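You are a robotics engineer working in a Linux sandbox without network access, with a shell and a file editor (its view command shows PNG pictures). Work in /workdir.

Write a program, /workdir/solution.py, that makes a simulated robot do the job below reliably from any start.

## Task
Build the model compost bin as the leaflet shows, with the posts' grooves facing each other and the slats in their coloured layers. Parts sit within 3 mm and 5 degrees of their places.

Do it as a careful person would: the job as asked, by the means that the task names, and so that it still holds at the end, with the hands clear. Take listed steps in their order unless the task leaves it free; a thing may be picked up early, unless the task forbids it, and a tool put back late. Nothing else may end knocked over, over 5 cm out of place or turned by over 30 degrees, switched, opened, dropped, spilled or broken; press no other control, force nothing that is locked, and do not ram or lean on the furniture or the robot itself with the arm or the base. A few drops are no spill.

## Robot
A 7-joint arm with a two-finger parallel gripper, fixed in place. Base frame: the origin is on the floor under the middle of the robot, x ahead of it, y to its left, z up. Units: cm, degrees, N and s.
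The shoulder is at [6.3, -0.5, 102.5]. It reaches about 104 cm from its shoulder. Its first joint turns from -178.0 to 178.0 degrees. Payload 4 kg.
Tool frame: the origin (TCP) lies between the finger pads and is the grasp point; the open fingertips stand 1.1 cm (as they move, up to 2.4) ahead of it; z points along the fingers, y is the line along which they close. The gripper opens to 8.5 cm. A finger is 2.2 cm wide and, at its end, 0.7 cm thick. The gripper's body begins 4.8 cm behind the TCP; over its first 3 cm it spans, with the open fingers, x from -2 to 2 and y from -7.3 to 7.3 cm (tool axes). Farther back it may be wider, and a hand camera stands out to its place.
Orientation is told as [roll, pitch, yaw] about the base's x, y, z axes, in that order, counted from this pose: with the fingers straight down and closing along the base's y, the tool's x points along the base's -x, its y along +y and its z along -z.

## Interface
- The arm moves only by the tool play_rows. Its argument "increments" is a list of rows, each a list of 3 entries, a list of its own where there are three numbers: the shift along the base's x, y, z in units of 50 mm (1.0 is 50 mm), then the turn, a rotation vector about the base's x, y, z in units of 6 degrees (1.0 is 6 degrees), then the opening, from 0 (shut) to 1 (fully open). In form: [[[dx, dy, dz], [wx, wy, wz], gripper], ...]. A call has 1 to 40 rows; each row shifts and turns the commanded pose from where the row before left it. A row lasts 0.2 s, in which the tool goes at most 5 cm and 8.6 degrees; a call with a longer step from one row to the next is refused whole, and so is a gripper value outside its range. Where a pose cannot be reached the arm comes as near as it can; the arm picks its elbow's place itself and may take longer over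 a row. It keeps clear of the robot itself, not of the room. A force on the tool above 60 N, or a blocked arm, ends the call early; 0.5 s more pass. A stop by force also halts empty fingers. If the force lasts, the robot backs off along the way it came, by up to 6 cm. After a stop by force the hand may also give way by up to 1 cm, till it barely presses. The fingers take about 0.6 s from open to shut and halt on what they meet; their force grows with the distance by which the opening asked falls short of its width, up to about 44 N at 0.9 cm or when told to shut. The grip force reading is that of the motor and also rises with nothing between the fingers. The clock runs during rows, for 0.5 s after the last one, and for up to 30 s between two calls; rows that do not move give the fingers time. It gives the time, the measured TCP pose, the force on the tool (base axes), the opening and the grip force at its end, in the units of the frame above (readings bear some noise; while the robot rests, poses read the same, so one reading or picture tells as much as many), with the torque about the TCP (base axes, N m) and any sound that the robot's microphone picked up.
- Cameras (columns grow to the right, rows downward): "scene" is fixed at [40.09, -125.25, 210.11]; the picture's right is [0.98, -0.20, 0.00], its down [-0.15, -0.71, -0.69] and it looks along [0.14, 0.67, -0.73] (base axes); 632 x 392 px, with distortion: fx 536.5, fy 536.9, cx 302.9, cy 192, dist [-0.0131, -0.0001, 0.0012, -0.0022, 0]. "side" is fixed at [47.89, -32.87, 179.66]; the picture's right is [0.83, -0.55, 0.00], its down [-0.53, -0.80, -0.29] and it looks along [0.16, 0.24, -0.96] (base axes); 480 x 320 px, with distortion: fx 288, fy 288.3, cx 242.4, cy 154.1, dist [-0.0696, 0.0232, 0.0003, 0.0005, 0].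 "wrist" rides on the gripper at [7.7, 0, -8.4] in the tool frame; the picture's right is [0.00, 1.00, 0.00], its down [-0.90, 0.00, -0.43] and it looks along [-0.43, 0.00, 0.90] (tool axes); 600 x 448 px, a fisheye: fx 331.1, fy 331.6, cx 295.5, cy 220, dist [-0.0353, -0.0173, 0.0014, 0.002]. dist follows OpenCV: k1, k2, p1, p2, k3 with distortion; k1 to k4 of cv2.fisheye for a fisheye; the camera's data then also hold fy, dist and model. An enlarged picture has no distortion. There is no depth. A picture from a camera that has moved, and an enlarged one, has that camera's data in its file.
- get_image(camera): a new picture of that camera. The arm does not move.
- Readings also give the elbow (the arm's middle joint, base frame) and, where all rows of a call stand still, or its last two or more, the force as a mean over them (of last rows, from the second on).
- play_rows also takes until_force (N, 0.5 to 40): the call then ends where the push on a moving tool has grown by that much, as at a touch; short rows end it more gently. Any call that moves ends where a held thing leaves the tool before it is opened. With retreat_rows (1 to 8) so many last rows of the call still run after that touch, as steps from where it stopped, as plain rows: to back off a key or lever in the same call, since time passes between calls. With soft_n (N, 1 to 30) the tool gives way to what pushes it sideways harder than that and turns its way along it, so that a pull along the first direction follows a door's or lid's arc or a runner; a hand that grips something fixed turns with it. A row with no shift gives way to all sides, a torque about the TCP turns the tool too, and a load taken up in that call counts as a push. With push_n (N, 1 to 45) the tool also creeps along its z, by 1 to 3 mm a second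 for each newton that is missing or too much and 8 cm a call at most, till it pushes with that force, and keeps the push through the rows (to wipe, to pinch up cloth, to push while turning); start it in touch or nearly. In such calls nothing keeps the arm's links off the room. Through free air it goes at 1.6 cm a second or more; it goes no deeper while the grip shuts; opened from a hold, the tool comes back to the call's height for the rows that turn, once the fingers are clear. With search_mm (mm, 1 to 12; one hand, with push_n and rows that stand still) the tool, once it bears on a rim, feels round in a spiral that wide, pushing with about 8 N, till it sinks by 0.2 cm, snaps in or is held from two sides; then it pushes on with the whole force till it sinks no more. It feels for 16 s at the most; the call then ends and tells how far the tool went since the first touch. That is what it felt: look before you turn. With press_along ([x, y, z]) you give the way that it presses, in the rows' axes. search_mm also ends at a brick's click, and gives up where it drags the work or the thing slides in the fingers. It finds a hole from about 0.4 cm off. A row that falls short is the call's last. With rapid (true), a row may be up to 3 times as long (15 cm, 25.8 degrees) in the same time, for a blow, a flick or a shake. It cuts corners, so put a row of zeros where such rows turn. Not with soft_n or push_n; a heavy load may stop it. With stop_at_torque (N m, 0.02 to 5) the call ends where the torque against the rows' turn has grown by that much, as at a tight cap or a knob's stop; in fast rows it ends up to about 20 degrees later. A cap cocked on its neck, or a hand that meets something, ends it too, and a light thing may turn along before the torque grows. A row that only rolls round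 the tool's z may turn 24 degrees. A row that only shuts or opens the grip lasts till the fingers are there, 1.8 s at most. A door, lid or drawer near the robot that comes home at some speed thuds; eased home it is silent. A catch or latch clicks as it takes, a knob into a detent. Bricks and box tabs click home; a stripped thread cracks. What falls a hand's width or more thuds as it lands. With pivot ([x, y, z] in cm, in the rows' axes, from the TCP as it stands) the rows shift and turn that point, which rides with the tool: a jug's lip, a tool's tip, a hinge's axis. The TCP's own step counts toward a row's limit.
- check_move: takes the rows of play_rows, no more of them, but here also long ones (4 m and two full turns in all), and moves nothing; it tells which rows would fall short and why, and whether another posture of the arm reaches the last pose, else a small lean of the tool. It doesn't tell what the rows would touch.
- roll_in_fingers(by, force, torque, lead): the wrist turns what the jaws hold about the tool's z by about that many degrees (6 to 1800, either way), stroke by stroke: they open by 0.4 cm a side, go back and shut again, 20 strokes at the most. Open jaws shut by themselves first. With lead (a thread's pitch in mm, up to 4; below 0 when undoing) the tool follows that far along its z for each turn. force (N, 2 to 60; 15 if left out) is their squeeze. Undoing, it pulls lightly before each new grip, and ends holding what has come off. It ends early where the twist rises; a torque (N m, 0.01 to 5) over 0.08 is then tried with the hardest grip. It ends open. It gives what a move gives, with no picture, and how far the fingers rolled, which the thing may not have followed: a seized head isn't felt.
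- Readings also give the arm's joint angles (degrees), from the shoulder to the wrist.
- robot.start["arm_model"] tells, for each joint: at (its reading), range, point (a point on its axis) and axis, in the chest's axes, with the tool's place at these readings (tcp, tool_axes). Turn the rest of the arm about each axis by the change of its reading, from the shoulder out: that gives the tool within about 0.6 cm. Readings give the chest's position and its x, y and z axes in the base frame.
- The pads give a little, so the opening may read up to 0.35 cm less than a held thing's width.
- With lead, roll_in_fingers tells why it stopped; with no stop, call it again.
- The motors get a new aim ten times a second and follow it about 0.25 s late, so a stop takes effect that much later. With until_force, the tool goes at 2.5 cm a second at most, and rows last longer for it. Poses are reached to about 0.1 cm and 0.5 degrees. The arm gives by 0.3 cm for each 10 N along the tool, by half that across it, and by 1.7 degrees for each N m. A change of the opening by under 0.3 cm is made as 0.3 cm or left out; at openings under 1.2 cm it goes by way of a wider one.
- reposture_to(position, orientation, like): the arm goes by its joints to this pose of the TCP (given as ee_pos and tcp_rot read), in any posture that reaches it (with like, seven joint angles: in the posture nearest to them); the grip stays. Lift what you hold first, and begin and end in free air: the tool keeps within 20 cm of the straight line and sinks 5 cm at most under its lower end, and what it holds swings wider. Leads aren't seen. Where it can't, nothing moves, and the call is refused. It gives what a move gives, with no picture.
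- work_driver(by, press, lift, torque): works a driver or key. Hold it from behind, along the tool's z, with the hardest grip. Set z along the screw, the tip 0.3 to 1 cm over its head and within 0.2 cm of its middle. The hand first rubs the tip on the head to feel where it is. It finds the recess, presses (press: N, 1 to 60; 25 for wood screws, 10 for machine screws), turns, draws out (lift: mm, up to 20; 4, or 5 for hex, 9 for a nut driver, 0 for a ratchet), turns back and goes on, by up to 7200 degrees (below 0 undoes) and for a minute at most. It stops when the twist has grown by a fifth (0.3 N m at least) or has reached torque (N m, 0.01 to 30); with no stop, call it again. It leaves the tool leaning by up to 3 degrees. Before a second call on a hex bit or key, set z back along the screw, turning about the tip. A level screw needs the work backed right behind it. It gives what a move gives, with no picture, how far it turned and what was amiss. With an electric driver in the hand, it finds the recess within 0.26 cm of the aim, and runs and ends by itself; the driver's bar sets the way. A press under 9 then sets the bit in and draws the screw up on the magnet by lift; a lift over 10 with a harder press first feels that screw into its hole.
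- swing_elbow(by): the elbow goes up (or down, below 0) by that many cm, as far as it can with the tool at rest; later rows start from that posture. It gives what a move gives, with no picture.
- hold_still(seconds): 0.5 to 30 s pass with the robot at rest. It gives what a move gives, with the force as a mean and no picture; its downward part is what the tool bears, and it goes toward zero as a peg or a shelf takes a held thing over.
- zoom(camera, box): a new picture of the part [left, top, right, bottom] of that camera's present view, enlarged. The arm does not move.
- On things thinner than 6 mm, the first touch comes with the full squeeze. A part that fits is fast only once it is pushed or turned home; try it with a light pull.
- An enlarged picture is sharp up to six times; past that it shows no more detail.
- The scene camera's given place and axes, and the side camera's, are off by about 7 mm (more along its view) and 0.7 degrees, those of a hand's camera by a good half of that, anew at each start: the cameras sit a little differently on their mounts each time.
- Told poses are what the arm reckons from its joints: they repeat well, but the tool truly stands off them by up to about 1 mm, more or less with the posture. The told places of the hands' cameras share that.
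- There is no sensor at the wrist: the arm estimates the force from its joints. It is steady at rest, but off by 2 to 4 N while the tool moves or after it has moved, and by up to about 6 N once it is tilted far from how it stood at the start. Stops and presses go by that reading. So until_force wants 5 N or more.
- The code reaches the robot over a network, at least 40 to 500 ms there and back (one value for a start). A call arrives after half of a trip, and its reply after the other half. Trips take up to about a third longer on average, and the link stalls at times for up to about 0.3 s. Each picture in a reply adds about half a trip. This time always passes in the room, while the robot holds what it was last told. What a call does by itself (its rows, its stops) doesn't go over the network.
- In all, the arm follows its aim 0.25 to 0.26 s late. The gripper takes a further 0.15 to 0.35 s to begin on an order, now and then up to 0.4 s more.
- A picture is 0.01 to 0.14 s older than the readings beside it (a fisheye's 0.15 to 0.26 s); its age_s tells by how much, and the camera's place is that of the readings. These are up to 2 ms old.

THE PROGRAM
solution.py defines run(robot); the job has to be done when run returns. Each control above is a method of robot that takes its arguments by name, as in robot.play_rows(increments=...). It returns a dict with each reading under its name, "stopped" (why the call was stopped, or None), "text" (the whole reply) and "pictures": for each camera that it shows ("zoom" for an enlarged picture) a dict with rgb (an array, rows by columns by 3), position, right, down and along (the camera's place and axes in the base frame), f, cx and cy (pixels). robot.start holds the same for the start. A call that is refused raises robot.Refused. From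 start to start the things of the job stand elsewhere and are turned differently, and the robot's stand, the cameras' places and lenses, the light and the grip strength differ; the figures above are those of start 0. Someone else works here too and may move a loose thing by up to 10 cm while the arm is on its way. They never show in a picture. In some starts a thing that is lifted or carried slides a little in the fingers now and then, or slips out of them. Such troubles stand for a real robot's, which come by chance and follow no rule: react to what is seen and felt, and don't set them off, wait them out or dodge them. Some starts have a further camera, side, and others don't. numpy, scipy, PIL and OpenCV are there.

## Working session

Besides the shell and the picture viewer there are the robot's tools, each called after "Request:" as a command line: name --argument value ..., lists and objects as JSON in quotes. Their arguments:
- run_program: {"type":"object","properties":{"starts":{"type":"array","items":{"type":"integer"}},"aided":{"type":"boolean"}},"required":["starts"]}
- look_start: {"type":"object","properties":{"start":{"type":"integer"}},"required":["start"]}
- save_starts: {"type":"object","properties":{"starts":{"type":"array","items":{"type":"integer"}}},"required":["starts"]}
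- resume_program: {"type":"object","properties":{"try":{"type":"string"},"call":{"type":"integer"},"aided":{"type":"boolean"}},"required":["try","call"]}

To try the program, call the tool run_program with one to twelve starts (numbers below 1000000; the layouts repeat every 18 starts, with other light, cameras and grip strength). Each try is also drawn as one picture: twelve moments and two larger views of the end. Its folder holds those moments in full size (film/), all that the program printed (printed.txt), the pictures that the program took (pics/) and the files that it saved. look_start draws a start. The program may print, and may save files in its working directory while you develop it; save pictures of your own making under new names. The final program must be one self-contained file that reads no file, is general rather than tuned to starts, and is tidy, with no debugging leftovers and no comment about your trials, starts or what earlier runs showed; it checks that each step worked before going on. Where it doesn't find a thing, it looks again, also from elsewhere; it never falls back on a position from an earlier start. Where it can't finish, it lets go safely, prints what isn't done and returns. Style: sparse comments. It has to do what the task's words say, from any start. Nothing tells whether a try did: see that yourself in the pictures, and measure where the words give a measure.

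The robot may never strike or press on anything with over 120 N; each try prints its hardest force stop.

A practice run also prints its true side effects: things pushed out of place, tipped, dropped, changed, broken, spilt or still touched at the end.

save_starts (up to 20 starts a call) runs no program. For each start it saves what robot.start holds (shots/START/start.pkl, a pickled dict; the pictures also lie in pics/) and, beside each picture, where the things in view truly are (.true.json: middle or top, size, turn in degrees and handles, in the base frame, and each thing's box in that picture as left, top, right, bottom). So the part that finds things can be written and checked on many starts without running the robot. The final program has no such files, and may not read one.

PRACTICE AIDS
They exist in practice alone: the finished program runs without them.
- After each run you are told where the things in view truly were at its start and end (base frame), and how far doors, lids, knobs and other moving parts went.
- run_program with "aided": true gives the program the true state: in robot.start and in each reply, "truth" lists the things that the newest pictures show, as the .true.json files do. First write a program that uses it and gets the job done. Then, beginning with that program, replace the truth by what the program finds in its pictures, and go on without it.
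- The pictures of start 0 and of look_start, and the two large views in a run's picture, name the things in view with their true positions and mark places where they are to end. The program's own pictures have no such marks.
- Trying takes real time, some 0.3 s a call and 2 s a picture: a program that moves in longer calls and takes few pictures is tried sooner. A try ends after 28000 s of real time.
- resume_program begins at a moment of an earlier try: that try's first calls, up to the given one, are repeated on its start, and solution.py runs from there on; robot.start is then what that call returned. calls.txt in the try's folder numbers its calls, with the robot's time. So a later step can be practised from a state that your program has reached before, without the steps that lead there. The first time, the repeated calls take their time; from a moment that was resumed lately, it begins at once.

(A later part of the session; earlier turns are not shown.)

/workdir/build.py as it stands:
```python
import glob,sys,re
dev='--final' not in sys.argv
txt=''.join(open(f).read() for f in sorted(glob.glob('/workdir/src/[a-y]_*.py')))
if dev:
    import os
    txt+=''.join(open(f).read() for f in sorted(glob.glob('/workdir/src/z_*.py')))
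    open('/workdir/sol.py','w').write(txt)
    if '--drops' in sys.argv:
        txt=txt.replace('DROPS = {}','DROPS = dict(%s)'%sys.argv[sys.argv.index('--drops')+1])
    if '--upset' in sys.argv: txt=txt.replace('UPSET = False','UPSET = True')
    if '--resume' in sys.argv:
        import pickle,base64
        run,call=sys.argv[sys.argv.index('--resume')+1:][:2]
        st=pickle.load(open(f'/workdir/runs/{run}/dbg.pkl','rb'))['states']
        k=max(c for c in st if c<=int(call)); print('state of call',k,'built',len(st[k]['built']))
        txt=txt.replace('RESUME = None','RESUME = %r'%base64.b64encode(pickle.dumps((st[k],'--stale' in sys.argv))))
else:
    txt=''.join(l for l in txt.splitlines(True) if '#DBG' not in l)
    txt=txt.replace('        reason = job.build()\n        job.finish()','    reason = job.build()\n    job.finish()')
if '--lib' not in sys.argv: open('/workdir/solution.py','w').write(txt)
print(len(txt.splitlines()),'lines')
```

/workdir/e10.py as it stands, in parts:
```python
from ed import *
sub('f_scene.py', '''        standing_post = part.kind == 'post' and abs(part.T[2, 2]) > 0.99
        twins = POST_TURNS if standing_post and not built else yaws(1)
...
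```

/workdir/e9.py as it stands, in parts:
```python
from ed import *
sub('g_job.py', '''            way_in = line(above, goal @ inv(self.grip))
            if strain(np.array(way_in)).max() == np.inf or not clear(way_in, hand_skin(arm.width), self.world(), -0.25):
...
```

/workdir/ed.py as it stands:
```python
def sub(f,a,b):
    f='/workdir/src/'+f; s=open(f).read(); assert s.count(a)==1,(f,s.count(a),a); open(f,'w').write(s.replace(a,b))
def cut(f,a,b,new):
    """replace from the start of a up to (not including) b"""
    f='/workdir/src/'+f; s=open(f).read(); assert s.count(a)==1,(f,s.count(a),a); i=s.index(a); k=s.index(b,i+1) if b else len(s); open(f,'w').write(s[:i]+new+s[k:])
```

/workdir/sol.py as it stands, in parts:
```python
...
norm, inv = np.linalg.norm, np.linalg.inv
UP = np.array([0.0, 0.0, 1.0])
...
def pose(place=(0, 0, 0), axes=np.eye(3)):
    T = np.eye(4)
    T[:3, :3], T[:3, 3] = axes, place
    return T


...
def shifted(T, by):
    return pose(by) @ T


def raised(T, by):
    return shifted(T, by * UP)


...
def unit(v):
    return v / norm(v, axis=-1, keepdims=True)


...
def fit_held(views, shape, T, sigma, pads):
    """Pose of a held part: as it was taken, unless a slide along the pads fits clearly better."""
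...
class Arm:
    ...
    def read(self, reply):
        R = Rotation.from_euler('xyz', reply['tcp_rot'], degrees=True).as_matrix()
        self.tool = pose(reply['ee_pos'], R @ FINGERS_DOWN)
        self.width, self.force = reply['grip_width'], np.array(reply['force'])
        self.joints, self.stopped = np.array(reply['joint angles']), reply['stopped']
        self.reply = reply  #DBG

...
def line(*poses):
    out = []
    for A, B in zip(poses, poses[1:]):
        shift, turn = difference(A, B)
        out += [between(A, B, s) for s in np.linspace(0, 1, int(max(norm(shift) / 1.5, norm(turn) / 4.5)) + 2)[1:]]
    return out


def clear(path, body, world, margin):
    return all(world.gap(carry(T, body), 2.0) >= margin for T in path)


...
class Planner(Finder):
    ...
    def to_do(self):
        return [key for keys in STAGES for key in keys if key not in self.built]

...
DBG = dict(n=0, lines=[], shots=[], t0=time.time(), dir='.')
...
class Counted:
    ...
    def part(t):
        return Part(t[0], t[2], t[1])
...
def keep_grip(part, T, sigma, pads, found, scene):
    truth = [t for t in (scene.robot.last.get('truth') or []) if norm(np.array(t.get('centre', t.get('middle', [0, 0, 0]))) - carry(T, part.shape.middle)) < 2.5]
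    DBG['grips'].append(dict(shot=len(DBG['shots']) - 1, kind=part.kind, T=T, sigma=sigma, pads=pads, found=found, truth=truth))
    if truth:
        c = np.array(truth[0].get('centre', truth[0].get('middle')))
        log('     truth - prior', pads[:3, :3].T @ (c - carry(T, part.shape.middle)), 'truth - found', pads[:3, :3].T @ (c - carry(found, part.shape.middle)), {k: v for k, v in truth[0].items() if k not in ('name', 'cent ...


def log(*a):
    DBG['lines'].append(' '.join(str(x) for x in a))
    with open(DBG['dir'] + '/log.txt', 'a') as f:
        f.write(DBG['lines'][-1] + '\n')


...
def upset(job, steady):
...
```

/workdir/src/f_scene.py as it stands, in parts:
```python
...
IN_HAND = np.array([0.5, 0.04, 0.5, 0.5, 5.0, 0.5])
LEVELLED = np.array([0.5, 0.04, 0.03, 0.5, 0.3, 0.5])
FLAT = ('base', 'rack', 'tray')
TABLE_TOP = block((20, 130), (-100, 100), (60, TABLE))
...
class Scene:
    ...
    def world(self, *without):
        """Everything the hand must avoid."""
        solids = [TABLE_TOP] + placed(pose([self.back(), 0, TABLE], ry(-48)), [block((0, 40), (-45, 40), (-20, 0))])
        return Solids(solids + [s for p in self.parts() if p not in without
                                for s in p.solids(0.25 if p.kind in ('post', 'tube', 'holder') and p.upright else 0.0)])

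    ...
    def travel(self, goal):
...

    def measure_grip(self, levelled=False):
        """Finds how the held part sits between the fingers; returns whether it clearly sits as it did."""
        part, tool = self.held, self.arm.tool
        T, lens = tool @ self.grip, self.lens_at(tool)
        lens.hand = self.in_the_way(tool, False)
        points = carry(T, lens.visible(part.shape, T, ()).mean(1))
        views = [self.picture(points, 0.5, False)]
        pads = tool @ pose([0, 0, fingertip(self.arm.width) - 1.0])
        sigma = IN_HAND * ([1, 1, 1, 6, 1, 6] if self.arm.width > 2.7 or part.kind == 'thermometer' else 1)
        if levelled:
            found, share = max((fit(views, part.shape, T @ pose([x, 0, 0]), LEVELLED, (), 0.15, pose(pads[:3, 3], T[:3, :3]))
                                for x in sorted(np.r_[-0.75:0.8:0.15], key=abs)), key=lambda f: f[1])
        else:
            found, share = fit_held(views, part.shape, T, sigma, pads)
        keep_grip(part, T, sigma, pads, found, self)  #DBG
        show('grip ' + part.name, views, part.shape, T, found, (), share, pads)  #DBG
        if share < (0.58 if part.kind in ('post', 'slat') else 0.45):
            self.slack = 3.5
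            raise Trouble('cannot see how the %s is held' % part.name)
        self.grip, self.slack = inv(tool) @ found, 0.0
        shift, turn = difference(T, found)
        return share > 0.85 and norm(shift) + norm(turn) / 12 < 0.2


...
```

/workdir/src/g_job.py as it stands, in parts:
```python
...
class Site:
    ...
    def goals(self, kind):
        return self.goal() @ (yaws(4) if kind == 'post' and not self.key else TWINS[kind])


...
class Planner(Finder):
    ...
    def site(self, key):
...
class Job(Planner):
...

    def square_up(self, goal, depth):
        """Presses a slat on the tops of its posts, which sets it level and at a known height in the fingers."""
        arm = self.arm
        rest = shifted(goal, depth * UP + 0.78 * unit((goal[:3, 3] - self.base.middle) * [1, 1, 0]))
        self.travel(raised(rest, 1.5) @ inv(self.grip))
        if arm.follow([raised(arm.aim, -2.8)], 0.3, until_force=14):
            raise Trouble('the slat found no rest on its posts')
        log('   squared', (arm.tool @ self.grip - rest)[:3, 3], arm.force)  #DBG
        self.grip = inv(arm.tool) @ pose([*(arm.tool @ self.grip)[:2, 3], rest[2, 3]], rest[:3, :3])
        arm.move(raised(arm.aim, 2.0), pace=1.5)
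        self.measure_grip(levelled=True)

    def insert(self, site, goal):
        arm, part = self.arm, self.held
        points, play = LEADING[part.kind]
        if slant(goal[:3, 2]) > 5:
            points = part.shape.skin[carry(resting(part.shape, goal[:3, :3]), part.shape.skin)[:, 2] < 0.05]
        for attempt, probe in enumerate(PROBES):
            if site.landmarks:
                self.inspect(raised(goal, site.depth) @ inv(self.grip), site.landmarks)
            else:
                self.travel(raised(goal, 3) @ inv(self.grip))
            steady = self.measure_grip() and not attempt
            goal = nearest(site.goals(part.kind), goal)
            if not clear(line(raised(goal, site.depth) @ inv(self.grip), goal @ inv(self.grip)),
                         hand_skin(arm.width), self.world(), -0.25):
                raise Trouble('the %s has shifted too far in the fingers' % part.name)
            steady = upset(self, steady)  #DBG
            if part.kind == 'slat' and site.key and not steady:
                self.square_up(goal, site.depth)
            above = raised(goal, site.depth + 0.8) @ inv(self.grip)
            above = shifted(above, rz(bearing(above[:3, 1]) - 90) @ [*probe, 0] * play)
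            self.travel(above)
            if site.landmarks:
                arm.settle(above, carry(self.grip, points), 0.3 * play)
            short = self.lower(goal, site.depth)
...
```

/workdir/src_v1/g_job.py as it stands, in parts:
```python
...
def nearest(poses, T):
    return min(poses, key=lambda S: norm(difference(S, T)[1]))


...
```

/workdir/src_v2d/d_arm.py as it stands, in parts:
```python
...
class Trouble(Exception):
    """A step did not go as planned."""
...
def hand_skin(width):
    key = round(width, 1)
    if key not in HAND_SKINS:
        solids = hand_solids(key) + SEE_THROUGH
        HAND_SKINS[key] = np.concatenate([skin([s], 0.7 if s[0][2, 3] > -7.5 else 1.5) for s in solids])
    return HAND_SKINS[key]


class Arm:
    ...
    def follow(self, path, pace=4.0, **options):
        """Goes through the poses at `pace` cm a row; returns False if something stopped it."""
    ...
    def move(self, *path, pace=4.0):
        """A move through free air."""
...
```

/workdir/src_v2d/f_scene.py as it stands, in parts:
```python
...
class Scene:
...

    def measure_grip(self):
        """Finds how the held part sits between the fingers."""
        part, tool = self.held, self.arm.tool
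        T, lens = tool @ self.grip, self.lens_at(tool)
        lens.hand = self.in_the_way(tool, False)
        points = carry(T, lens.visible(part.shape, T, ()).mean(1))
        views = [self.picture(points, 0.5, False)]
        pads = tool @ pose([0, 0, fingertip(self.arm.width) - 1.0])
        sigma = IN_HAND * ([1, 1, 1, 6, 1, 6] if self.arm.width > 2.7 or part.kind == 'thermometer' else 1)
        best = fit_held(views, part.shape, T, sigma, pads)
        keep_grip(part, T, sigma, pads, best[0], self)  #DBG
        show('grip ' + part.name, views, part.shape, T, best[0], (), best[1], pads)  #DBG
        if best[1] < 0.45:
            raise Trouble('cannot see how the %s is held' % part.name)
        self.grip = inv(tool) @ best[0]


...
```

```bash
cd /workdir && python - <<'E'
from ed import *
cut('g_job.py', "    def square_up(self", "    def insert(self", '''    def check_grip(self, goal, depth):
        """Returns whether the held part sits as it did; gives up if the hand has no more room at the goal."""
        steady = self.measure_grip()
        way_in = line(raised(goal, depth) @ inv(self.grip), goal @ inv(self.grip))
        if not clear(way_in, hand_skin(self.arm.width), self.world(), -0.25):
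            raise Trouble('the %s has shifted too far in the fingers' % self.held.name)
        return steady

    def square_up(self, goal, depth):
        """Rests a slat on the tops of its posts, which sets it level and at a known height in the fingers."""
        arm, outwards = self.arm, unit((goal[:3, 3] - self.base.middle) * [1, 1, 0])
        rest = shifted(goal, (depth + 0.06) * UP + 0.78 * outwards)
        self.travel(raised(rest, 1.5) @ inv(self.grip))
        arm.follow([raised(arm.aim, -3.0)], 0.3, until_force=12)
        x, y, z = (arm.tool @ self.grip)[:3, 3]
        log('   squared', (arm.tool @ self.grip - rest)[:3, 3], arm.force)  #DBG
        if abs(z - rest[2, 3]) < 0.8:
            self.grip = inv(arm.tool) @ pose([x, y, rest[2, 3]], rest[:3, :3])
        arm.move(raised(arm.aim, rest[2, 3] + 2.0 - (arm.aim @ self.grip)[2, 3]), pace=1.5)
        self.check_grip(goal, depth)

''')
cut('g_job.py', "            steady = self.measure_grip() and not attempt", "            steady = upset(", '''            goal = nearest(site.goals(part.kind), goal)
            steady = self.check_grip(goal, site.depth) and not attempt
''')
sub('f_scene.py', "LEVELLED = np.array([0.5, 0.04, 0.03, 0.5, 0.3, 0.5])\n", "")
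sub('f_scene.py', "def measure_grip(self, levelled=False):", "def measure_grip(self):")
cut('f_scene.py', "        if levelled:\n", "        keep_grip(", "        found, share = fit_held(views, part.shape, T, sigma, pads)\n")
E
sed -n 345,400p src/g_job.py; cat src/d_arm.py
```

```text
    def check_grip(self, goal, depth):
        """Returns whether the held part sits as it did; gives up if the hand has no more room at the goal."""
        steady = self.measure_grip()
        way_in = line(raised(goal, depth) @ inv(self.grip), goal @ inv(self.grip))
        if not clear(way_in, hand_skin(self.arm.width), self.world(), -0.25):
            raise Trouble('the %s has shifted too far in the fingers' % self.held.name)
        return steady

    def square_up(self, goal, depth):
        """Rests a slat on the tops of its posts, which sets it level and at a known height in the fingers."""
        arm, outwards = self.arm, unit((goal[:3, 3] - self.base.middle) * [1, 1, 0])
        rest = shifted(goal, (depth + 0.06) * UP + 0.78 * outwards)
        self.travel(raised(rest, 1.5) @ inv(self.grip))
        arm.follow([raised(arm.aim, -3.0)], 0.3, until_force=12)
        x, y, z = (arm.tool @ self.grip)[:3, 3]
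        log('   squared', (arm.tool @ self.grip - rest)[:3, 3], arm.force)  #DBG
        if abs(z - rest[2, 3]) < 0.8:
            self.grip = inv(arm.tool) @ pose([x, y, rest[2, 3]], rest[:3, :3])
        arm.move(raised(arm.aim, rest[2, 3] + 2.0 - (arm.aim @ self.grip)[2, 3]), pace=1.5)
        self.check_grip(goal, depth)

    def insert(self, site, goal):
        arm, part = self.arm, self.held
        points, play = LEADING[part.kind]
        if slant(goal[:3, 2]) > 5:
            points = part.shape.skin[carry(resting(part.shape, goal[:3, :3]), part.shape.skin)[:, 2] < 0.05]
        for attempt, probe in enumerate(PROBES):
            if site.landmarks:
                self.inspect(raised(goal, site.depth) @ inv(self.grip), site.landmarks)
            else:
                self.travel(raised(goal, 3) @ inv(self.grip))
            goal = nearest(site.goals(part.kind), goal)
            steady = self.check_grip(goal, site.depth) and not attempt
            steady = upset(self, steady)  #DBG
            if part.kind == 'slat' and site.key and not steady:
                self.square_up(goal, site.depth)
            above = raised(goal, site.depth + 0.8) @ inv(self.grip)
            above = shifted(above, rz(bearing(above[:3, 1]) - 90) @ [*probe, 0] * play)
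            self.travel(above)
            if site.landmarks:
                arm.settle(above, carry(self.grip, points), 0.3 * play)
            short = self.lower(goal, site.depth)
            log('  lowered to %.2f' % short, probe)  #DBG
            if short < np.clip(0.4 * site.depth, 0.5, 0.9):
                return goal
            arm.follow([raised(arm.aim, above[2, 3] + 3.0 - arm.aim[2, 3])], 0.6)
            self.measure_grip()
        raise Trouble('the %s does not go in' % part.name)

    def release(self, T, rise):
        arm = self.arm
        arm.follow([raised(arm.aim, max(0.0, arm.tool[2, 3] - arm.aim[2, 3] - 0.05))])
        self.held.T, self.held = T, None
        arm.set_opening(arm.width + 1.0)
        arm.move(raised(arm.aim, rise), pace=1.5)


# ---------------------------------------------------------------- the arm

SHOULDER = np.array([6.0, 0.0, 102.48])
UPPER_ARM, FOREARM, HAND_LENGTH, FULL_OPENING = 42.07, 31.44, 30.95, 8.5
FINGERS_DOWN = np.diag([-1.0, 1.0, -1.0])


class Trouble(Exception):
    """A step did not go as planned."""


def attitude(heading, lean=0.0):
    """Tool axes with the camera's side towards `heading` and the fingers leaning that way."""
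    return rz(heading + 180) @ FINGERS_DOWN @ ry(lean)


def joints_for(T):
    """Joint angles with the elbow straight above the arm; NaN for poses out of range."""
    def corner(a, b, opposite):
        return np.degrees(np.arccos(np.clip((a * a + b * b - opposite ** 2) / (2 * a * b), -1, 1)))

    w = T[..., :3, 3] - HAND_LENGTH * T[..., :3, 2] - SHOULDER
    d, outward = norm(w, axis=-1), unit(w * [1, 1, 0])
    j2, j4 = slant(w) - corner(d, UPPER_ARM, FOREARM), 180 - corner(UPPER_ARM, FOREARM, d)
    pitch = np.radians(j2 + j4)[..., None]
    fore, across = np.sin(pitch) * outward + np.cos(pitch) * UP, np.cross(UP, outward)
    M = np.stack([np.cross(across, fore), across, fore], -2) @ T[..., :3, :3] * [-1, -1, 1]
    j5, j6, j7 = -bearing(M[..., 2]), slant(M[..., 2]), -bearing(M[..., 2, :] * [-1, 1, 0])
    valid = (36 < d) & (d < 73) & (w[..., 0] > 10) & (np.abs(j5) < 90) & (15 < j6) & (j6 < 113) & (np.abs(j7) < 168)
    return np.where(valid[..., None], np.stack([bearing(w), j2, 0 * d, j4, j5, j6, j7], -1), np.nan)


def tool_for(q):
    fore = rz(q[0]) @ ry(q[1] + q[3])
    R = fore @ rz(-q[4]) @ ry(q[5]) @ rz(180 - q[6])
    return pose(SHOULDER + UPPER_ARM * (rz(q[0]) @ ry(q[1]))[:, 2] + FOREARM * fore[:, 2] + HAND_LENGTH * R[:, 2], R)


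def strain(T):
    """Cost of poses near the ends of the arm's range, infinite beyond them."""
    elbow, wrist, roll = np.moveaxis(joints_for(T)[..., [3, 5, 6]], -1, 0)
    excess = (32 - elbow) / 14, (np.abs(roll) - 140) / 25, (wrist - 100) / 10, (35 - wrist) / 15
    return np.where(np.isnan(elbow), np.inf, (np.maximum(0, excess) ** 2).sum(0))


def fingertip(width):
    return np.sqrt(5.715 ** 2 - (width / 2 - 0.55) ** 2) - 3.29


def link(a, b, radius, half_x):
    a, b = np.array([0, *a]), np.array([0, *b])
    return pose((a + b) / 2, rx(bearing((b - a)[1:]))), np.array([half_x, norm(b - a) / 2 + 0.6 * radius, radius]), False


def hand_solids(width):
    y, z, k = width / 2, fingertip(width), width / FULL_OPENING
    knuckle = (5.6 + 1.0 * k, -6.5 - 2.0 * k)
    finger = [block((-1.1, 1.1), (y, y + 0.75), (z - 1.3, z)), block((-1.1, 1.1), (y, y + 1.4), (z - 4.0, z - 1.3)),
              link((y + 0.8, z - 4.7), (y + 2.5, z - 5.1), 0.75, 1.4), link((y + 2.5, z - 5.1), knuckle, 0.75, 1.35),
              link((1.3, -8.4), (y + 0.7, z - 5.3), 0.6, 1.95), link((3.0, -9.0), knuckle, 0.75, 1.35)]
    body = [block((-3.1, 3.1), (-4.2, 4.2), (-10.2, -7.8)), block((-5.35, -3), (-1.65, 1.65), (-12.1, -8.4)),
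            rod(3.75, (-14.2, -10.2)), rod(4.7, (-31, -14.2)), block((3.3, 7.7), (-4.5, 4.5), (-16.3, -14.2))]
    return finger + placed(turned(rz(180)), finger) + body


# The camera itself, and the space between the knuckles that it sees through.
SEE_THROUGH = [(pose([8.2, 0, -9.95], ry(-25.5)), np.array([1.3, 1.6, 1.3]), False), block((-2, 2), (-2.3, 2.3), (-7.8, -4.8))]
HAND_SKINS = {}


def hand_skin(width):
    key = round(width, 1)
    if key not in HAND_SKINS:
        solids = hand_solids(key) + SEE_THROUGH
        HAND_SKINS[key] = np.concatenate([skin([s], 0.7 if s[0][2, 3] > -7.5 else 1.5) for s in solids])
    return HAND_SKINS[key]


class Arm:
    """Moves the tool; `aim` is the commanded pose and `tool` the measured one."""

    def __init__(self, robot):
        self.robot = robot
        self.opening, self.loaded = FULL_OPENING, False
        self.read(robot.start)
        self.aim = self.tool

    def read(self, reply):
        R = Rotation.from_euler('xyz', reply['tcp_rot'], degrees=True).as_matrix()
        self.tool = pose(reply['ee_pos'], R @ FINGERS_DOWN)
        self.width, self.force = reply['grip_width'], np.array(reply['force'])
        self.joints, self.stopped = np.array(reply['joint angles']), reply['stopped']
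        self.reply = reply  #DBG

    def check_hold(self):
        if self.loaded and (self.width < 0.1 or 'left the tool' in (self.stopped or '')):
            self.aim = self.tool
            raise Trouble('a part slipped out of the fingers')

    def follow(self, path, pace=4.0, **options):
        """Goes through the poses at `pace` cm a row; returns False if something stopped it."""
        rows, grip = [], self.opening / FULL_OPENING
        for A, B in zip([self.aim] + path, path + path[-1:] * 2):
            shift, turn = difference(A, B)
            n = int(max(norm(shift) / pace, norm(turn) / np.clip(3 * pace, 3.6, 8))) + 1
            rows += [[(shift / n / 5).tolist(), (turn / n / 6).tolist(), grip]] * n
        rows.append([[0, 0, 0], [0, 0, 0], grip])
        for k in range(0, len(rows), 40):
            self.read(self.robot.play_rows(increments=rows[k:k + 40], **options))
            note_reply(self.reply)  #DBG
            self.check_hold()
            if self.stopped:
                self.aim = self.tool
                return False
        self.aim = path[-1]
        return True

    def move(self, *path, pace=4.0):
        """A move through free air."""
        for _ in range(3):
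            if not self.follow(list(path), pace):
                raise Trouble('the arm was stopped: %s' % self.stopped)
            shift, turn = difference(self.aim, self.tool)
            if norm(shift) < 0.16 and norm(turn) < 0.8:
                return
            log('   off', shift, turn, self.joints)  #DBG
            self.aim, path = self.tool, path[-1:]
        if norm(shift) > 0.5 or norm(turn) > 2:
            raise Trouble('the arm fell short of its goal')

    def settle(self, goal, points, tolerance):
        """Moves end a little off, by chance: steps aside and back till the points are over their marks."""
        wanted = carry(goal, points)
        for k in range(20):
            miss, limit = (carry(self.tool, points) - wanted) * [1, 1, 0], tolerance * (1 + k / 15)
            if norm(miss, axis=1).max() < limit:
                break
            if norm(miss - miss.mean(0), axis=1).max() > 0.7 * limit:
                aim = pose(self.aim[:3, 3], rz(0.3 * difference(self.tool, goal)[1][2]) @ self.aim[:3, :3])
                aside = pose(aim[:3, 3], rz((2.4 + k % 3 * 0.4) * (-1) ** k) @ aim[:3, :3])
            else:
                aim = shifted(self.aim, -0.4 * miss.mean(0))
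                aside = shifted(aim, rz(137 * k) @ [0.5, 0, 0])
            if not self.follow([aside, aside, aim]):
                raise Trouble('the arm was stopped: %s' % self.stopped)
        log('   settled', k, '%.3f' % norm(miss, axis=1).max())  #DBG

    def set_opening(self, opening):
        self.opening, self.loaded = float(np.clip(opening, 0, FULL_OPENING)), False
        self.follow([self.aim] * 2)

    def raise_elbow(self):
        if abs(self.joints[2]) > 28:
            log('   elbow', self.joints)  #DBG
            self.read(self.robot.swing_elbow(by=30))

    def reposture(self, T):
        angles = Rotation.from_matrix(T[:3, :3] @ FINGERS_DOWN).as_euler('xyz', degrees=True)
        self.read(self.robot.reposture_to(position=T[:3, 3].tolist(), orientation=angles.tolist(), like=joints_for(T).tolist()))
        self.aim = self.tool
```

```bash
cd /workdir && python build.py --upset --resume 022_start75 187
```

```text
state of call 187 built 5
2258 lines
```

Request:
resume_program --try "022_start75" --call 187 --aided true

```text
start 75: the program ran to its end; ended at 2236 s after 888 calls; force stops 0; side effects: none; picture: runs/025_start75/film.png
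truly, at the start (base frame, cm): compost bin base middle [56.6, -9.6, 75.1], turned 90.0 degrees; brown slat middle [68.5, 11.0, 76.0], turned -90.0 degrees; brown slat middle [73.5, 11.0, 76.0], turned -90.0 degrees; brown slat middle [48.5, 11.0, 76.0], turned -90.0 degrees; brown slat middle [53.5, 11.0, 76.0], turned -90.0 degrees; green slat middle [53.5, 26.7, 76.0], turned -90.0 degrees; green slat middle [58.5, 26.7, 76.0], turned -90.0 degrees; green slat middle [63.5, 26.7, 76.0], turned -90.0 degrees; green slat middle [63.5, 11.0, 76.0], turned -90.0 degrees; yellow slat middle [48.5, 26.7, 76.0], turned -90.0 degrees; yellow slat middle [73.5, 26.7, 76.0], turned -90.0 degrees; yellow slat middle [58.5, 11.0, 76.0], turned -90.0 degrees; yellow slat middle [68.5, 26.7, 76.0], turned -90.0 degrees; grooved post middle [48.4, -27.2, 79.9], turned -4.0 degrees; grooved post middle [48.0, -34.0, 79.9], turned -94.0 degrees; grooved post middle [47.5, -40.8, 79.9], turned 176.0 degrees
truly, at the end (base frame, cm): compost bin base middle [56.6, -9.6, 75.1], turned 90.0 degrees; brown slat middle [63.6, -9.6, 77.8], turned 90.0 degrees; brown slat middle [49.6, -9.8, 77.8], turned 90.0 degrees; brown slat middle [56.7, -16.7, 77.8], turned 0.0 degrees; brown slat middle [56.6, -2.7, 77.8], turned -180.0 degrees; green slat middle [56.5, -2.7, 81.0], turned 0.0 degrees; green slat middle [63.6, -9.6, 81.0], turned -90.0 degrees; green slat middle [49.6, -9.8, 81.0], turned 91.0 degrees; green slat middle [56.7, -16.6, 81.0], turned -179.0 degrees; yellow slat middle [56.5, -2.7, 84.2], turned 0.0 degrees; yellow slat middle [56.7, -16.7, 84.2], turned -179.0 degrees; yellow slat middle [49.6, -9.7, 84.2], turned 90.0 degrees; yellow slat middle [63.6, -9.6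, 84.2], turned 90.0 degrees; grooved post middle [49.6, -16.7, 80.3], turned 0.0 degrees; grooved post middle [49.5, -2.7, 80.3], turned -90.0 degrees; grooved post middle [63.6, -2.6, 80.3], turned -179.0 degrees
trouble: a part slipped out of the fingers
trouble: a part slipped out of the fingers
built 19 real 1841 s waiting 1679 sim 2235.5 pics 200
```

```bash
cd /workdir && grep  "upset\|squared\|lowered\|TROUBLE\|truth - found\|^==" runs/025_start75/log.txt | sed -E 's/ +/ /g; s/\{.*tilt/tilt/; s/, .foot_top.*//; s/cost.*//' | cut -c1-120 
```

```text
== ('slat', 3, 0) brown slat [73.59 11.03 76.06] z0 
 truth - prior [-0. 0.04 -0.07] truth - found [-0.04 0.06 -0.02] tilt': 0
 upset 0.03 -0.06 -3.2
 squared [ 0.14 -0.05 0.06] [0.5 1.5 3.3]
 truth - prior [0.04 0. 0.04] truth - found [0.03 0.04 0.01] tilt': 1
 lowered to 9.46 (0, 0)
 truth - prior [0.02 0.08 0. ] truth - found [0.07 0.08 0.01] tilt': 1
 truth - prior [ 0.06 0.11 -0.05] truth - found [ 0.03 0.09 -0.03] tilt': 1
 upset 0.20 -0.35 1.4
 squared [-0.01 -0.01 0.38] [1.3 0.7 2.3]
 truth - prior [-0.15 0.03 0.06] truth - found [0.01 0.05 0.08] tilt': 1
 lowered to -0.07 (0, 0)
== ('slat', 1, 0) brown slat [68.6 11.03 76.05] z0 
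 truth - prior [ 0.07 -0.01 0.02] truth - found [0.05 0.02 0.02] tilt': 0
 upset -0.23 0.01 -1.0
 squared [ 0.39 -0.07 -0.14] [0.7 1. 2.2]
 truth - prior [0.23 0.05 0.1 ] truth - found [-0.02 0. 0.26] tilt': 1
 lowered to 0.22 (0, 0)
== ('slat', 2, 0) brown slat [53.57 11.03 76.02] z0 
 truth - prior [-0.02 0.06 0.06] truth - found [0.06 0.01 0.09] tilt': 0
 upset 0.00 0.05 0.1
 squared [ 0.05 -0.02 -0.04] [0.9 0.2 2.7]
 truth - prior [ 0.18 -0.01 0.47] truth - found [0.07 0.04 0.05] tilt': 2
 lowered to -0.04 (0, 0)
== ('slat', 0, 0) brown slat [48.54 11.03 76. ] z0 
 truth - prior [ 0.02 -0.01 -0.07] truth - found [-0.05 -0.02 -0.06] tilt': 0
 upset -0.18 0.24 2.0
 squared [ 0.21 -0.05 -0.25] [-0.7 -0.8 4. ]
 truth - prior [ 0.03 -0.01 -0.03] truth - found [-0.08 -0.03 -0.03] tilt': 0
 lowered to -0.09 (0, 0)
== ('slat', 3, 1) green slat [63.57 26.7 76.05] z0 
 truth - prior [-0.02 0.03 -0. ] truth - found [-0.03 0.08 0.02] tilt': 0
 upset -0.11 -0.37 2.5
 squared [ 0.12 -0.11 0.34] [0.4 0.6 2.2]
 truth - prior [0.17 0.08 0.09] truth - found [-0.02 0.06 0.26] tilt': 1
 lowered to 0.13 (0, 0)
== ('slat', 1, 1) green slat [58.57 26.68 76.06] z0 
 truth - prior [-0.17 -0. 0.26] truth - found [-0.08 -0.03 0.13] tilt': 2
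 upset 0.07 0.13 -3.8
 squared [ 0.07 -0. -0. ] [0.3 1.5 2.1]
 truth - prior [-0.04 -0.11 -0.01] truth - found [-0.03 -0.08 -0.02] tilt': 1
 lowered to -0.09 (0, 0)
== ('slat', 0, 1) green slat [63.59 11.02 76.07] z0 
 truth - prior [-0.01 0.06 0.01] truth - found [-0.06 0.06 0.04] tilt': 0
 upset -0.20 0.06 -3.1
 squared [ 0.08 0. -0.15] [-0.1 0. 2.4]
 truth - prior [0.17 0.04 0.11] truth - found [-0.03 0.02 0.02] tilt': 0
 lowered to -0.08 (0, 0)
== ('slat', 2, 1) green slat [53.52 26.7 76.01] z0 
 truth - prior [-0.03 -0.01 -0.01] truth - found [-0.03 0. 0. ] tilt': 0
 upset -0.06 -0.02 -1.2
 squared [ 0.17 -0.01 -0.03] [-0.2 0.4 2.7]
 truth - prior [ 0.02 -0.02 0.02] truth - found [-0.05 -0.01 -0.05] tilt': 0
 lowered to -0.07 (0, 0)
== ('slat', 0, 2) yellow slat [73.55 26.72 76.06] z0 
 truth - prior [-0.07 0.06 0.03] truth - found [-0.04 0.03 0.01] tilt': 0
 upset -0.21 -0.18 -1.6
 squared [ 0.2 -0.13 0.12] [ 0.6 -0.2 2. ]
 truth - prior [0.2 0. 0.05] truth - found [ 0.1 0.03 -0.05] tilt': 1
 lowered to -0.16 (0, 0)
== ('slat', 1, 2) yellow slat [68.57 26.72 76. ] z0 
 truth - prior [-0.02 0.07 0. ] truth - found [-0.02 0.06 -0.03] tilt': 0
 upset -0.02 -0.10 1.2
 squared [ 0.2 -0.01 0.08] [ 0.6 -0.1 1.7]
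 truth - prior [-0. 0.04 -0.01] truth - found [-0.01 0.04 0.02] tilt': 1
 lowered to -0.06 (0, 0)
 keep yellow slat 0.90 gap -0.65 [63.68 -9.49 84.26] [ 0.02 -1. 0. ] [-0.01 0. 1. ] truth - found [-0.08 -0.11 -0.06] ti
== ('slat', 3, 2) yellow slat [58.58 11.05 76. ] z0 
TROUBLE a part slipped out of the fingers t 1159.8 call 363 [57.05 8.91 81.05]
 keep yellow slat 0.79 gap 0.01 [57.59 7.56 75.63] [-0.82 -0.57 -0. ] [ 0.57 -0.82 0. ] truth - found [-0.09 -0.06 -0.13
== rest z90 [62.7 15.02] yellow slat [57.59 7.56 75.63] z90 
 truth - prior [-0.1 -0.04 0.12] truth - found [-0.09 -0.06 0.14] tilt': 90
 upset -0.15 0.29 2.3
 lowered to -0.05 (0, 0)
 keep yellow slat 0.70 gap 0.01 [64.03 15.81 75.62] [ 0.5 -0.87 -0. ] [-0.87 -0.5 0. ] truth - found [-0.03 -0.01 -0.12]
== rest z90 [53.56 12.63] yellow slat [64.03 15.81 75.62] z90 
 truth - prior [-0.02 0.07 0.12] truth - found [0.06 0.06 0.11] tilt': 90
 upset -0.16 -0.24 -1.8
 lowered to 1.19 (0, 0)
 truth - prior [0.2 0.02 0.4 ] truth - found [0.02 0.03 0.06] tilt': 90
 truth - prior [ 0.04 0.08 -0.02] truth - found [0.05 0.06 0.01] tilt': 90
 upset 0.12 0.17 3.8
 lowered to 0.55 (0, 0)
 truth - prior [-0.07 0.03 -0.16] truth - found [-0.06 0.03 -0.21] tilt': 90
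 truth - prior [-0.13 0.04 -0.23] truth - found [-0.03 0.04 -0.1 ] tilt': 90
 upset 0.24 0.04 3.4
 lowered to 0.42 (1, 0)
 keep yellow slat 0.82 gap -0.03 [59.75 11.09 75.59] [1. 0.02 0. ] [-0.02 1. 0. ] truth - found [-0.05 0.01 -0.09] tilt'
== rest z90 [62.7 15.02] yellow slat [59.75 11.09 75.59] z90 
 truth - prior [ 0.05 -0.03 0.07] truth - found [-0.03 -0. 0.07] tilt': 90
 upset -0.03 -0.12 -1.9
 lowered to 0.19 (0, 0)
 keep yellow slat 0.76 gap 0.02 [64.19 15.81 75.64] [ 0.5 -0.87 0. ] [-0.87 -0.5 0. ] truth - found [-0.09 -0.01 -0.14] 
== rest z90 [53.56 12.63] yellow slat [64.19 15.81 75.64] z90 
 truth - prior [-0.06 0.05 0.12] truth - found [-0.09 0.05 -0.01] tilt': 90
 upset 0.22 -0.04 -1.8
 lowered to 0.68 (0, 0)
 truth - prior [-0.27 0.03 0.07] truth - found [-0.14 0.02 0.12] tilt': 90
 truth - prior [-0.14 0.02 0.11] truth - found [-0.16 0.04 0.09] tilt': 90
 upset -0.14 0.34 -0.5
 lowered to 0.52 (0, 0)
 truth - prior [ 0.02 0.06 -0.23] truth - found [-0.12 0.03 -0.01] tilt': 89
 truth - prior [-0.2 0.06 -0.01] truth - found [-0.04 0.06 -0.1 ] tilt': 90
 upset 0.12 -0.37 -3.9
 lowered to 1.00 (1, 0)
 truth - prior [ 0.02 -0.01 0.3 ] truth - found [ 0.03 -0.04 -0.11] tilt': 90
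 truth - prior [ 0.05 0.04 -0.11] truth - found [ 0.05 0.07 -0.09] tilt': 90
 upset -0.17 -0.33 -3.8
 lowered to 1.15 (-1, 0)
 truth - prior [0.25 0.06 0.29] truth - found [-0.03 0.06 -0.11] tilt': 90
 truth - prior [-0.02 0.07 -0.08] truth - found [-0.08 0.06 0.08] tilt': 90
 upset -0.12 -0.15 -3.7
 lowered to 1.03 (0, 0.7)
 truth - prior [0.1 0.04 0.26] truth - found [-0.03 0.05 -0.08] tilt': 90
 truth - prior [ 0.01 -0.01 -0.15] truth - found [-0.01 -0.01 -0.1 ] tilt': 90
 upset -0.23 0.09 4.0
 lowered to 0.66 (0, -0.7)
 truth - prior [ 0.17 0.07 -0.19] truth - found [ 0.07 0.07 -0.13] tilt': 90
 truth - prior [ 0.02 -0.03 -0.08] truth - found [-0.07 -0.01 0.07] tilt': 90
 upset 0.25 -0.06 -3.4
 lowered to -0.01 (2, 0)
 keep yellow slat 0.79 gap -0.49 [53.09 11.01 80.78] [-0.08 -0. 1. ] [-0.02 1. 0. ] truth - found [-0.09 -0.01 0.02] til
== ('slat', 3, 2) yellow slat [53.09 11.01 80.78] z90 
 truth - prior [0.1 0.01 0.09] truth - found [0.14 0.02 0.14] tilt': 0
 upset 0.22 0.04 1.4
 squared [ 0.12 -0.06 -0.03] [ 0.3 -0.2 1.1]
 truth - prior [-0.11 0.06 0.08] truth - found [0.13 0.04 0.08] tilt': 0
 lowered to -0.00 (0, 0)
== ('slat', 2, 2) yellow slat [48.54 26.69 76.01] z0 
TROUBLE a part slipped out of the fingers t 1645.9 call 609 [55.9 6.13 81. ]
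 keep yellow slat 0.79 gap -0.03 [55.42 8.54 75.59] [-0.95 0.3 0. ] [0.3 0.95 0. ] truth - found [-0.12 -0.04 -0.09] til
== rest z90 [48.54 12.63] yellow slat [55.42 8.54 75.59] z90 
 truth - prior [-0.18 0.08 -0.1 ] truth - found [0.03 0.07 0.06] tilt': 90
 upset -0.06 -0.32 -3.2
 lowered to 0.39 (0, 0)
 keep yellow slat 0.83 gap -0.54 [47.57 10.98 80.67] [-0.19 -0. 0.98] [-0.01 1. 0. ] truth - found [-0.07 -0.08 0.03] ti
== rest z90 [63.57 28.3 ] yellow slat [47.57 10.98 80.67] z90 
 truth - prior [-0.13 0.01 0.12] truth - found [-0.01 -0.02 -0.16] tilt': 90
 upset -0.24 0.29 0.2
 lowered to 0.40 (0, 0)
 keep yellow slat 0.85 gap -0.02 [69.98 27.03 75.61] [1. 0.04 0. ] [ 0.04 -1. 0. ] truth - found [-0.08 -0.03 -0.11] til
== rest z90 [53.49 12.77] yellow slat [69.98 27.03 75.61] z90 
 truth - prior [-0.09 -0.05 0.11] truth - found [-0.08 -0.06 0.15] tilt': 90
 upset 0.09 0.08 -0.1
 lowered to -0.04 (0, 0)
 keep yellow slat 0.98 gap -0.05 [55.11 12.56 75.57] [-0. -1. -0.] [ 1. -0. 0.] truth - found [-0.01 -0.06 -0.07] tilt':
== rest z90 [53.57 9.43] yellow slat [55.11 12.56 75.57] z90 
 truth - prior [-0.03 0.01 0.09] truth - found [-0.02 -0.01 0.01] tilt': 90
 upset -0.11 0.20 -3.1
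 lowered to 0.69 (0, 0)
 truth - prior [ 0.13 -0.01 -0.18] truth - found [-0.04 0.01 -0.07] tilt': 90
 truth - prior [ 0.01 0.08 -0.09] truth - found [-0.1 0.09 0. ] tilt': 90
 upset 0.21 0.08 0.8
 lowered to -0.22 (0, 0)
 keep yellow slat 0.74 gap -0.51 [54.76 11.01 80.71] [ 0.19 -0. 0.98] [-0.01 -1. 0. ] truth - found [-0.06 -0.01 -0.01] 
== rest z90 [73.55 28.32] yellow slat [54.76 11.01 80.71] z90 
 truth - prior [ 0.03 0.05 -0.02] truth - found [-0.02 0.02 0.01] tilt': 90
 upset -0.12 -0.39 -2.0
 lowered to 1.12 (0, 0)
 truth - prior [ 0.15 -0.03 0.41] truth - found [-0.01 -0.01 0.12] tilt': 90
 truth - prior [-0.08 0.02 0.14] truth - found [-0.1 0.01 0.18] tilt': 90
 upset -0.03 0.30 -0.1
 lowered to -0.14 (0, 0)
 keep yellow slat 0.79 gap -0.48 [73.55 26.75 80.79] [-0. -0. 1.] [-0.02 1. 0. ] truth - found [-0.05 -0.05 -0.09] tilt'
== ('slat', 2, 2) yellow slat [73.55 26.75 80.79] z90 
 truth - prior [0.05 0.04 0.08] truth - found [0.09 0.02 0.1 ] tilt': 180
 upset -0.22 0.21 0.9
 squared [ 0.1 -0. -1.01] [-0.2 0.3 9.4]
 truth - prior [ 0.27 0.06 -0.27] truth - found [0.03 0.06 0.13] tilt': 172
 lowered to -0.00 (0, 0)
== ('lid',) lid [ 61.05 -44.59 76.89] z0 
 lowered to -0.01 (0, 0)
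== ('thermometer',) thermometer [ 63.15 -29.16 77.1 ] z92 
 lowered to -0.02 (0, 0)
```

```bash
cd /workdir && for r in 74 76; do grep -n "^== ('slat'\|TROUBLE\|lowered to [1-9]\|grip .* slat" runs/022_start$r/log.txt | sed -E 's/ +/ /g; s/cost.*call/call/' | cut -c1-170 | head -14; echo; done
```

```text
293:== ('slat', 1, 0) brown slat [73.59 16.11 76. ] z0 call 192
302: [031] grip brown slat share 0.75 shot 51 [72.71 -0.08 88.19] -89.8 moved [-0.07 0. 0.01 -0.01 -0.04 0.08]
316:== ('slat', 3, 0) brown slat [68.56 16.15 76.03] z0 call 218
326: [036] grip brown slat share 0.91 shot 56 [ 58.91 -12.34 96.46] -89.7 moved [ 0.06 -0. 0.2 0.03 -2. -0.03]
342:== ('slat', 0, 0) brown slat [53.56 16.12 75.99] z0 call 248
360: [043] grip brown slat share 0.89 shot 62 [ 58.45 -18.34 90.64] 0.3 moved [-0.24 -0.04 0.18 0.03 -2.59 0.02]
367: lowered to 2.99 (0, 0)
371: [046] grip brown slat share 0.42 shot 65 [ 58.95 -18.33 91.11] 1.0 moved [ 0.33 0.01 -0.35 0.01 -5.55 -0.21]
372:TROUBLE cannot see how the brown slat is held t 623.2 call 276 [ 60.4 -18.34 94.94]
374: [047] grip brown slat share 0.42 shot 66 [ 59.35 -18.29 95.04] 0.9 moved [ 0.51 0.02 -0.64 0.02 -2.6 -0.08]
375:TROUBLE cannot see how the brown slat is held t 630.0 call 279 [ 60.41 -18.3 98.7 ]
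377: [048] grip brown slat share 0.53 shot 67 [ 59.03 -18.34 99.61] 0.7 moved [-0.6 0. -1.44 -0.03 9.25 -0.05]
383: [050] grip brown slat share 0.62 shot 69 [41.51 21.85 84.58] 92.1 moved [ 0.53 0.05 0.26 0.05 10.49 0.14]
397:== ('slat', 0, 0) brown slat [53.58 13.99 80.65] z90 call 305

297:== ('slat', 0, 0) brown slat [68.45 5.88 76.02] z0 call 195
313: [033] grip brown slat share 0.80 shot 51 [ 67.9 -11.61 88.21] 86.5 moved [-0.03 -0.02 0. 0.06 -0. 0.03]
328:== ('slat', 2, 0) brown slat [63.47 5.89 76. ] z0 call 227
343: [039] grip brown slat share 0.91 shot 56 [54.04 -6.8 96.76] 87.2 moved [-0.03 0.01 -0.01 -0.04 -0.02 0.06]
359:== ('slat', 1, 0) brown slat [48.45 5.91 76. ] z0 call 258
371: [045] grip brown slat share 0.94 shot 62 [53.8 -4.25 93.6 ] -2.7 moved [-0.17 0. 0.31 -0.16 -1.67 0.05]
380: lowered to 1.99 (0, 0)
384: [048] grip brown slat share 0.68 shot 65 [55.7 -0.9 90.95] -3.0 moved [ 0.26 -0.03 -0.36 0.15 18.85 0.22]
385:TROUBLE the brown slat has shifted too far in the fingers t 595.0 call 286 [55.86 -0.93 95.25]
387: [049] grip brown slat share 0.86 shot 66 [55.74 -0.91 95.23] -3.1 moved [-0.43 0. -0.32 0.1 7.68 0.04]
393: [051] grip brown slat share 0.84 shot 68 [56.49 13.29 86.53] -90.1 moved [ -0.27 0.04 -0.88 0.25 -10.74 0.17]
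407:== ('slat', 1, 0) brown slat [63.34 3.84 80.79] z90 call 314
420: [057] grip brown slat share 0.76 shot 77 [53.97 -4.41 91.18] -3.0 moved [-0.19 -0. -0.24 0.07 0.98 0.02]
434:== ('slat', 3, 0) brown slat [43.44 5.92 75.98] z0 call 343
```

```bash
cd /workdir && python - <<'E'
import re
s=open('build.py').read()
if '--stop' not in s:
    s=s.replace("    if '--resume' in sys.argv:","    if '--stop' in sys.argv: txt=txt.replace('while self.to_do() and','while len(self.built) < %s and self.to_do() and'%sys.argv[sys.argv.index('--stop')+1])\n    if '--resume' in sys.argv:")
    open('build.py','w').write(s)
E
python build.py --resume 022_start76 258 --stop 9
```

```text
state of call 258 built 7
2258 lines
```

Request:
resume_program --try "022_start76" --call 258 --aided true

```text
start 76: the program ran to its end; ended at 680 s after 67 calls; force stops 0; side effects: none; picture: runs/026_start76/film.png
truly, at the start (base frame, cm): compost bin base middle [53.7, -14.7, 75.1], turned -93.0 degrees; brown slat middle [63.5, 6.0, 76.0], turned -90.0 degrees; brown slat middle [68.5, 6.0, 76.0], turned -90.0 degrees; brown slat middle [43.5, 6.0, 76.0], turned -90.0 degrees; brown slat middle [48.5, 6.0, 76.0], turned -90.0 degrees; green slat middle [48.5, 21.7, 76.0], turned -90.0 degrees; green slat middle [53.5, 21.7, 76.0], turned -90.0 degrees; green slat middle [58.5, 21.7, 76.0], turned -90.0 degrees; green slat middle [58.5, 6.0, 76.0], turned -90.0 degrees; yellow slat middle [43.5, 21.7, 76.0], turned -90.0 degrees; yellow slat middle [68.5, 21.7, 76.0], turned -90.0 degrees; yellow slat middle [53.5, 6.0, 76.0], turned -90.0 degrees; yellow slat middle [63.5, 21.7, 76.0], turned -90.0 degrees; grooved post middle [41.9, -31.9, 79.9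], turned -2.0 degrees; grooved post middle [41.6, -38.7, 79.9], turned -92.0 degrees; grooved post middle [41.4, -45.5, 79.9], turned 178.0 degrees
truly, at the end (base frame, cm): compost bin base middle [53.7, -14.7, 75.1], turned -93.0 degrees; brown slat middle [46.7, -14.3, 77.8], turned -93.0 degrees; brown slat middle [60.6, -15.1, 77.8], turned -93.0 degrees; brown slat middle [53.4, -21.6, 77.8], turned -3.0 degrees; brown slat middle [54.1, -7.8, 77.8], turned 177.0 degrees; green slat middle [48.5, 21.7, 76.0], turned -90.0 degrees; green slat middle [53.5, 21.7, 76.0], turned -90.0 degrees; green slat middle [58.5, 21.7, 76.0], turned -90.0 degrees; green slat middle [58.5, 6.0, 76.0], turned -90.0 degrees; yellow slat middle [43.5, 21.7, 76.0], turned -90.0 degrees; yellow slat middle [68.5, 21.7, 76.0], turned -90.0 degrees; yellow slat middle [53.5, 6.0, 76.0], turned -90.0 degrees; yellow slat middle [63.5, 21.7, 76.0], turned -90.0 degrees; grooved post middle [47.0, -7.4, 80.3], turned -93.0 degrees; grooved post middle [60.3, -22.1, 80.3], turned 87.0 degrees; grooved post middle [46.3, -21.3, 80.3], turned -3.0 degrees
built 9 real 132 s waiting 122 sim 679.7 pics 13
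Not done (no headway): green slat, green slat, green slat, green slat, yellow slat, yellow slat, yellow slat, yellow slat, lid, thermometer
```

```bash
cd /workdir && grep  "upset\|squared\|lowered\|TROUBLE\|truth - found\|^==\| grip " runs/026_start76/log.txt | sed -E 's/ +/ /g; s/\{.*tilt/tilt/; s/cost.*//' | cut -c1-150; python build.py --resume 022_start74 248 --stop 9
```

```text
== ('slat', 1, 0) brown slat [48.45 5.91 76. ] z0 
 truth - prior [-0.02 -0.09 -0.02] truth - found [ 0.31 -0.1 -0.37] tilt': 0, 'foot_top_z': [90.7, 94.0]}
 [006] grip brown slat share 0.97 shot 6 [53.83 -0.78 90.53] -2.4 moved [-0.28 0.01 0.38 -0.17 -2.33 -0.04]
 squared [ 0.11 -0.06 -0.34] [ 1. 1.1 -0.8]
 truth - prior [ 0.36 -0.07 -0.09] truth - found [ 0.2 -0.08 -0.07] tilt': 0, 'foot_top_z': [87.8, 91.1]}
 [007] grip brown slat share 0.78 shot 7 [54.08 -7.16 87.88] -2.8 moved [ 0.17 0. -0.02 0.2 -0.17 -0.13]
 lowered to -0.04 (0, 0)
== ('slat', 3, 0) brown slat [43.44 5.92 75.98] z0 
 truth - prior [ 0.11 -0.07 -0.08] truth - found [ 0.13 -0.08 -0.03] tilt': 0, 'foot_top_z': [88.4, 91.6]}
 [013] grip brown slat share 0.92 shot 12 [ 48.79 -28.48 88.34] 176.6 moved [-0.01 0.01 -0.05 0.04 -0.1 0.12]
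 lowered to -0.07 (0, 0)
state of call 248 built 7
2258 lines
```

Request:
resume_program --try "022_start74" --call 248 --aided true

```text
start 74: the program ran to its end; ended at 717 s after 73 calls; force stops 0; side effects: none; picture: runs/027_start74/film.png
truly, at the start (base frame, cm): compost bin base middle [58.7, -4.3, 75.1], turned -89.0 degrees; brown slat middle [68.5, 16.0, 76.0], turned -90.0 degrees; brown slat middle [73.5, 16.0, 76.0], turned -90.0 degrees; brown slat middle [48.5, 16.0, 76.0], turned -90.0 degrees; brown slat middle [53.5, 16.0, 76.0], turned -90.0 degrees; green slat middle [53.5, 31.7, 76.0], turned -90.0 degrees; green slat middle [58.5, 31.7, 76.0], turned -90.0 degrees; green slat middle [63.5, 31.7, 76.0], turned -90.0 degrees; green slat middle [63.5, 16.0, 76.0], turned -90.0 degrees; yellow slat middle [48.5, 31.7, 76.0], turned -90.0 degrees; yellow slat middle [73.5, 31.7, 76.0], turned -90.0 degrees; yellow slat middle [58.5, 16.0, 76.0], turned -90.0 degrees; yellow slat middle [68.5, 31.7, 76.0], turned -90.0 degrees; grooved post middle [45.7, -22.7, 79.9], turned 0.0 degrees; grooved post middle [45.7, -29.5, 79.9], turned -90.0 degrees; grooved post middle [45.7, -36.3, 79.9], turned 180.0 degrees
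truly, at the end (base frame, cm): compost bin base middle [58.7, -4.3, 75.1], turned -89.0 degrees; brown slat middle [51.7, -4.5, 77.8], turned 91.0 degrees; brown slat middle [65.8, -4.3, 77.8], turned 91.0 degrees; brown slat middle [58.7, 2.6, 77.8], turned -179.0 degrees; brown slat middle [58.9, -11.3, 77.8], turned -179.0 degrees; green slat middle [53.5, 31.7, 76.0], turned -90.0 degrees; green slat middle [58.5, 31.7, 76.0], turned -90.0 degrees; green slat middle [63.5, 31.7, 76.0], turned -90.0 degrees; green slat middle [63.5, 16.0, 76.0], turned -90.0 degrees; yellow slat middle [48.5, 31.7, 76.0], turned -90.0 degrees; yellow slat middle [73.5, 31.7, 76.0], turned -90.0 degrees; yellow slat middle [58.5, 16.0, 76.0], turned -90.0 degrees; yellow slat middle [68.5, 31.7, 76.0], turned -90.0 degrees; grooved post middle [51.8, -11.4, 80.3], turned 1.0 degrees; grooved post middle [65.8, -11.2, 80.3], turned 91.0 degrees; grooved post middle [51.6, 2.5, 80.3], turned -89.0 degrees
built 9 real 143 s waiting 130 sim 717.1 pics 15
Not done (no headway): green slat, green slat, green slat, green slat, yellow slat, yellow slat, yellow slat, yellow slat, lid, thermometer
```

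```bash
cd /workdir && grep  "upset\|squared\|lowered\|TROUBLE\|truth - found\|^==\| grip " runs/027_start74/log.txt | sed -E 's/ +/ /g; s/\{.*tilt/tilt/; s/cost.*//' | cut -c1-150
```

```text
== ('slat', 0, 0) brown slat [53.56 16.12 75.99] z0 
 truth - prior [-0.16 -0.01 -0.03] truth - found [ 0.15 0.03 -0.24] tilt': 0, 'foot_top_z': [90.7, 94.0]}
 [006] grip brown slat share 0.97 shot 6 [ 58.42 -18.37 90.61] 0.3 moved [-0.25 -0.04 0.24 0.04 -2.69 0.03]
 squared [ 0.03 -0.05 -0.14] [ 0.3 -1.2 0.5]
 truth - prior [ 0.13 0.09 -0.11] truth - found [ 0.15 0.07 -0.34] tilt': 0, 'foot_top_z': [87.8, 91.1]}
 [007] grip brown slat share 0.92 shot 7 [ 58.63 -12.14 87.6 ] 1.0 moved [ 0.03 0.02 0.26 0.03 -1.67 -0.06]
 lowered to -0.16 (0, 0)
== ('slat', 2, 0) brown slat [48.54 16.09 75.98] z0 
 truth - prior [-0.29 -0. -0.04] truth - found [-0.01 -0.02 0.05] tilt': 0, 'foot_top_z': [96.8, 100.1]}
 [014] grip brown slat share 0.86 shot 13 [58.44 6.18 96.94] 0.6 moved [-0.3 0.02 -0.09 0.04 0.58 -0.03]
 squared [0.16 0.1 0.14] [ 0.9 -1.6 1.9]
 truth - prior [-0.05 0.03 -0.04] truth - found [-0.03 0.07 0.04] tilt': 1, 'foot_top_z': [87.8, 91.1]}
 [015] grip brown slat share 0.92 shot 14 [58.64 3.46 87.93] 0.9 moved [-0.04 -0.03 -0.09 0.16 0.84 -0. ]
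 lowered to 0.04 (0, 0)
```

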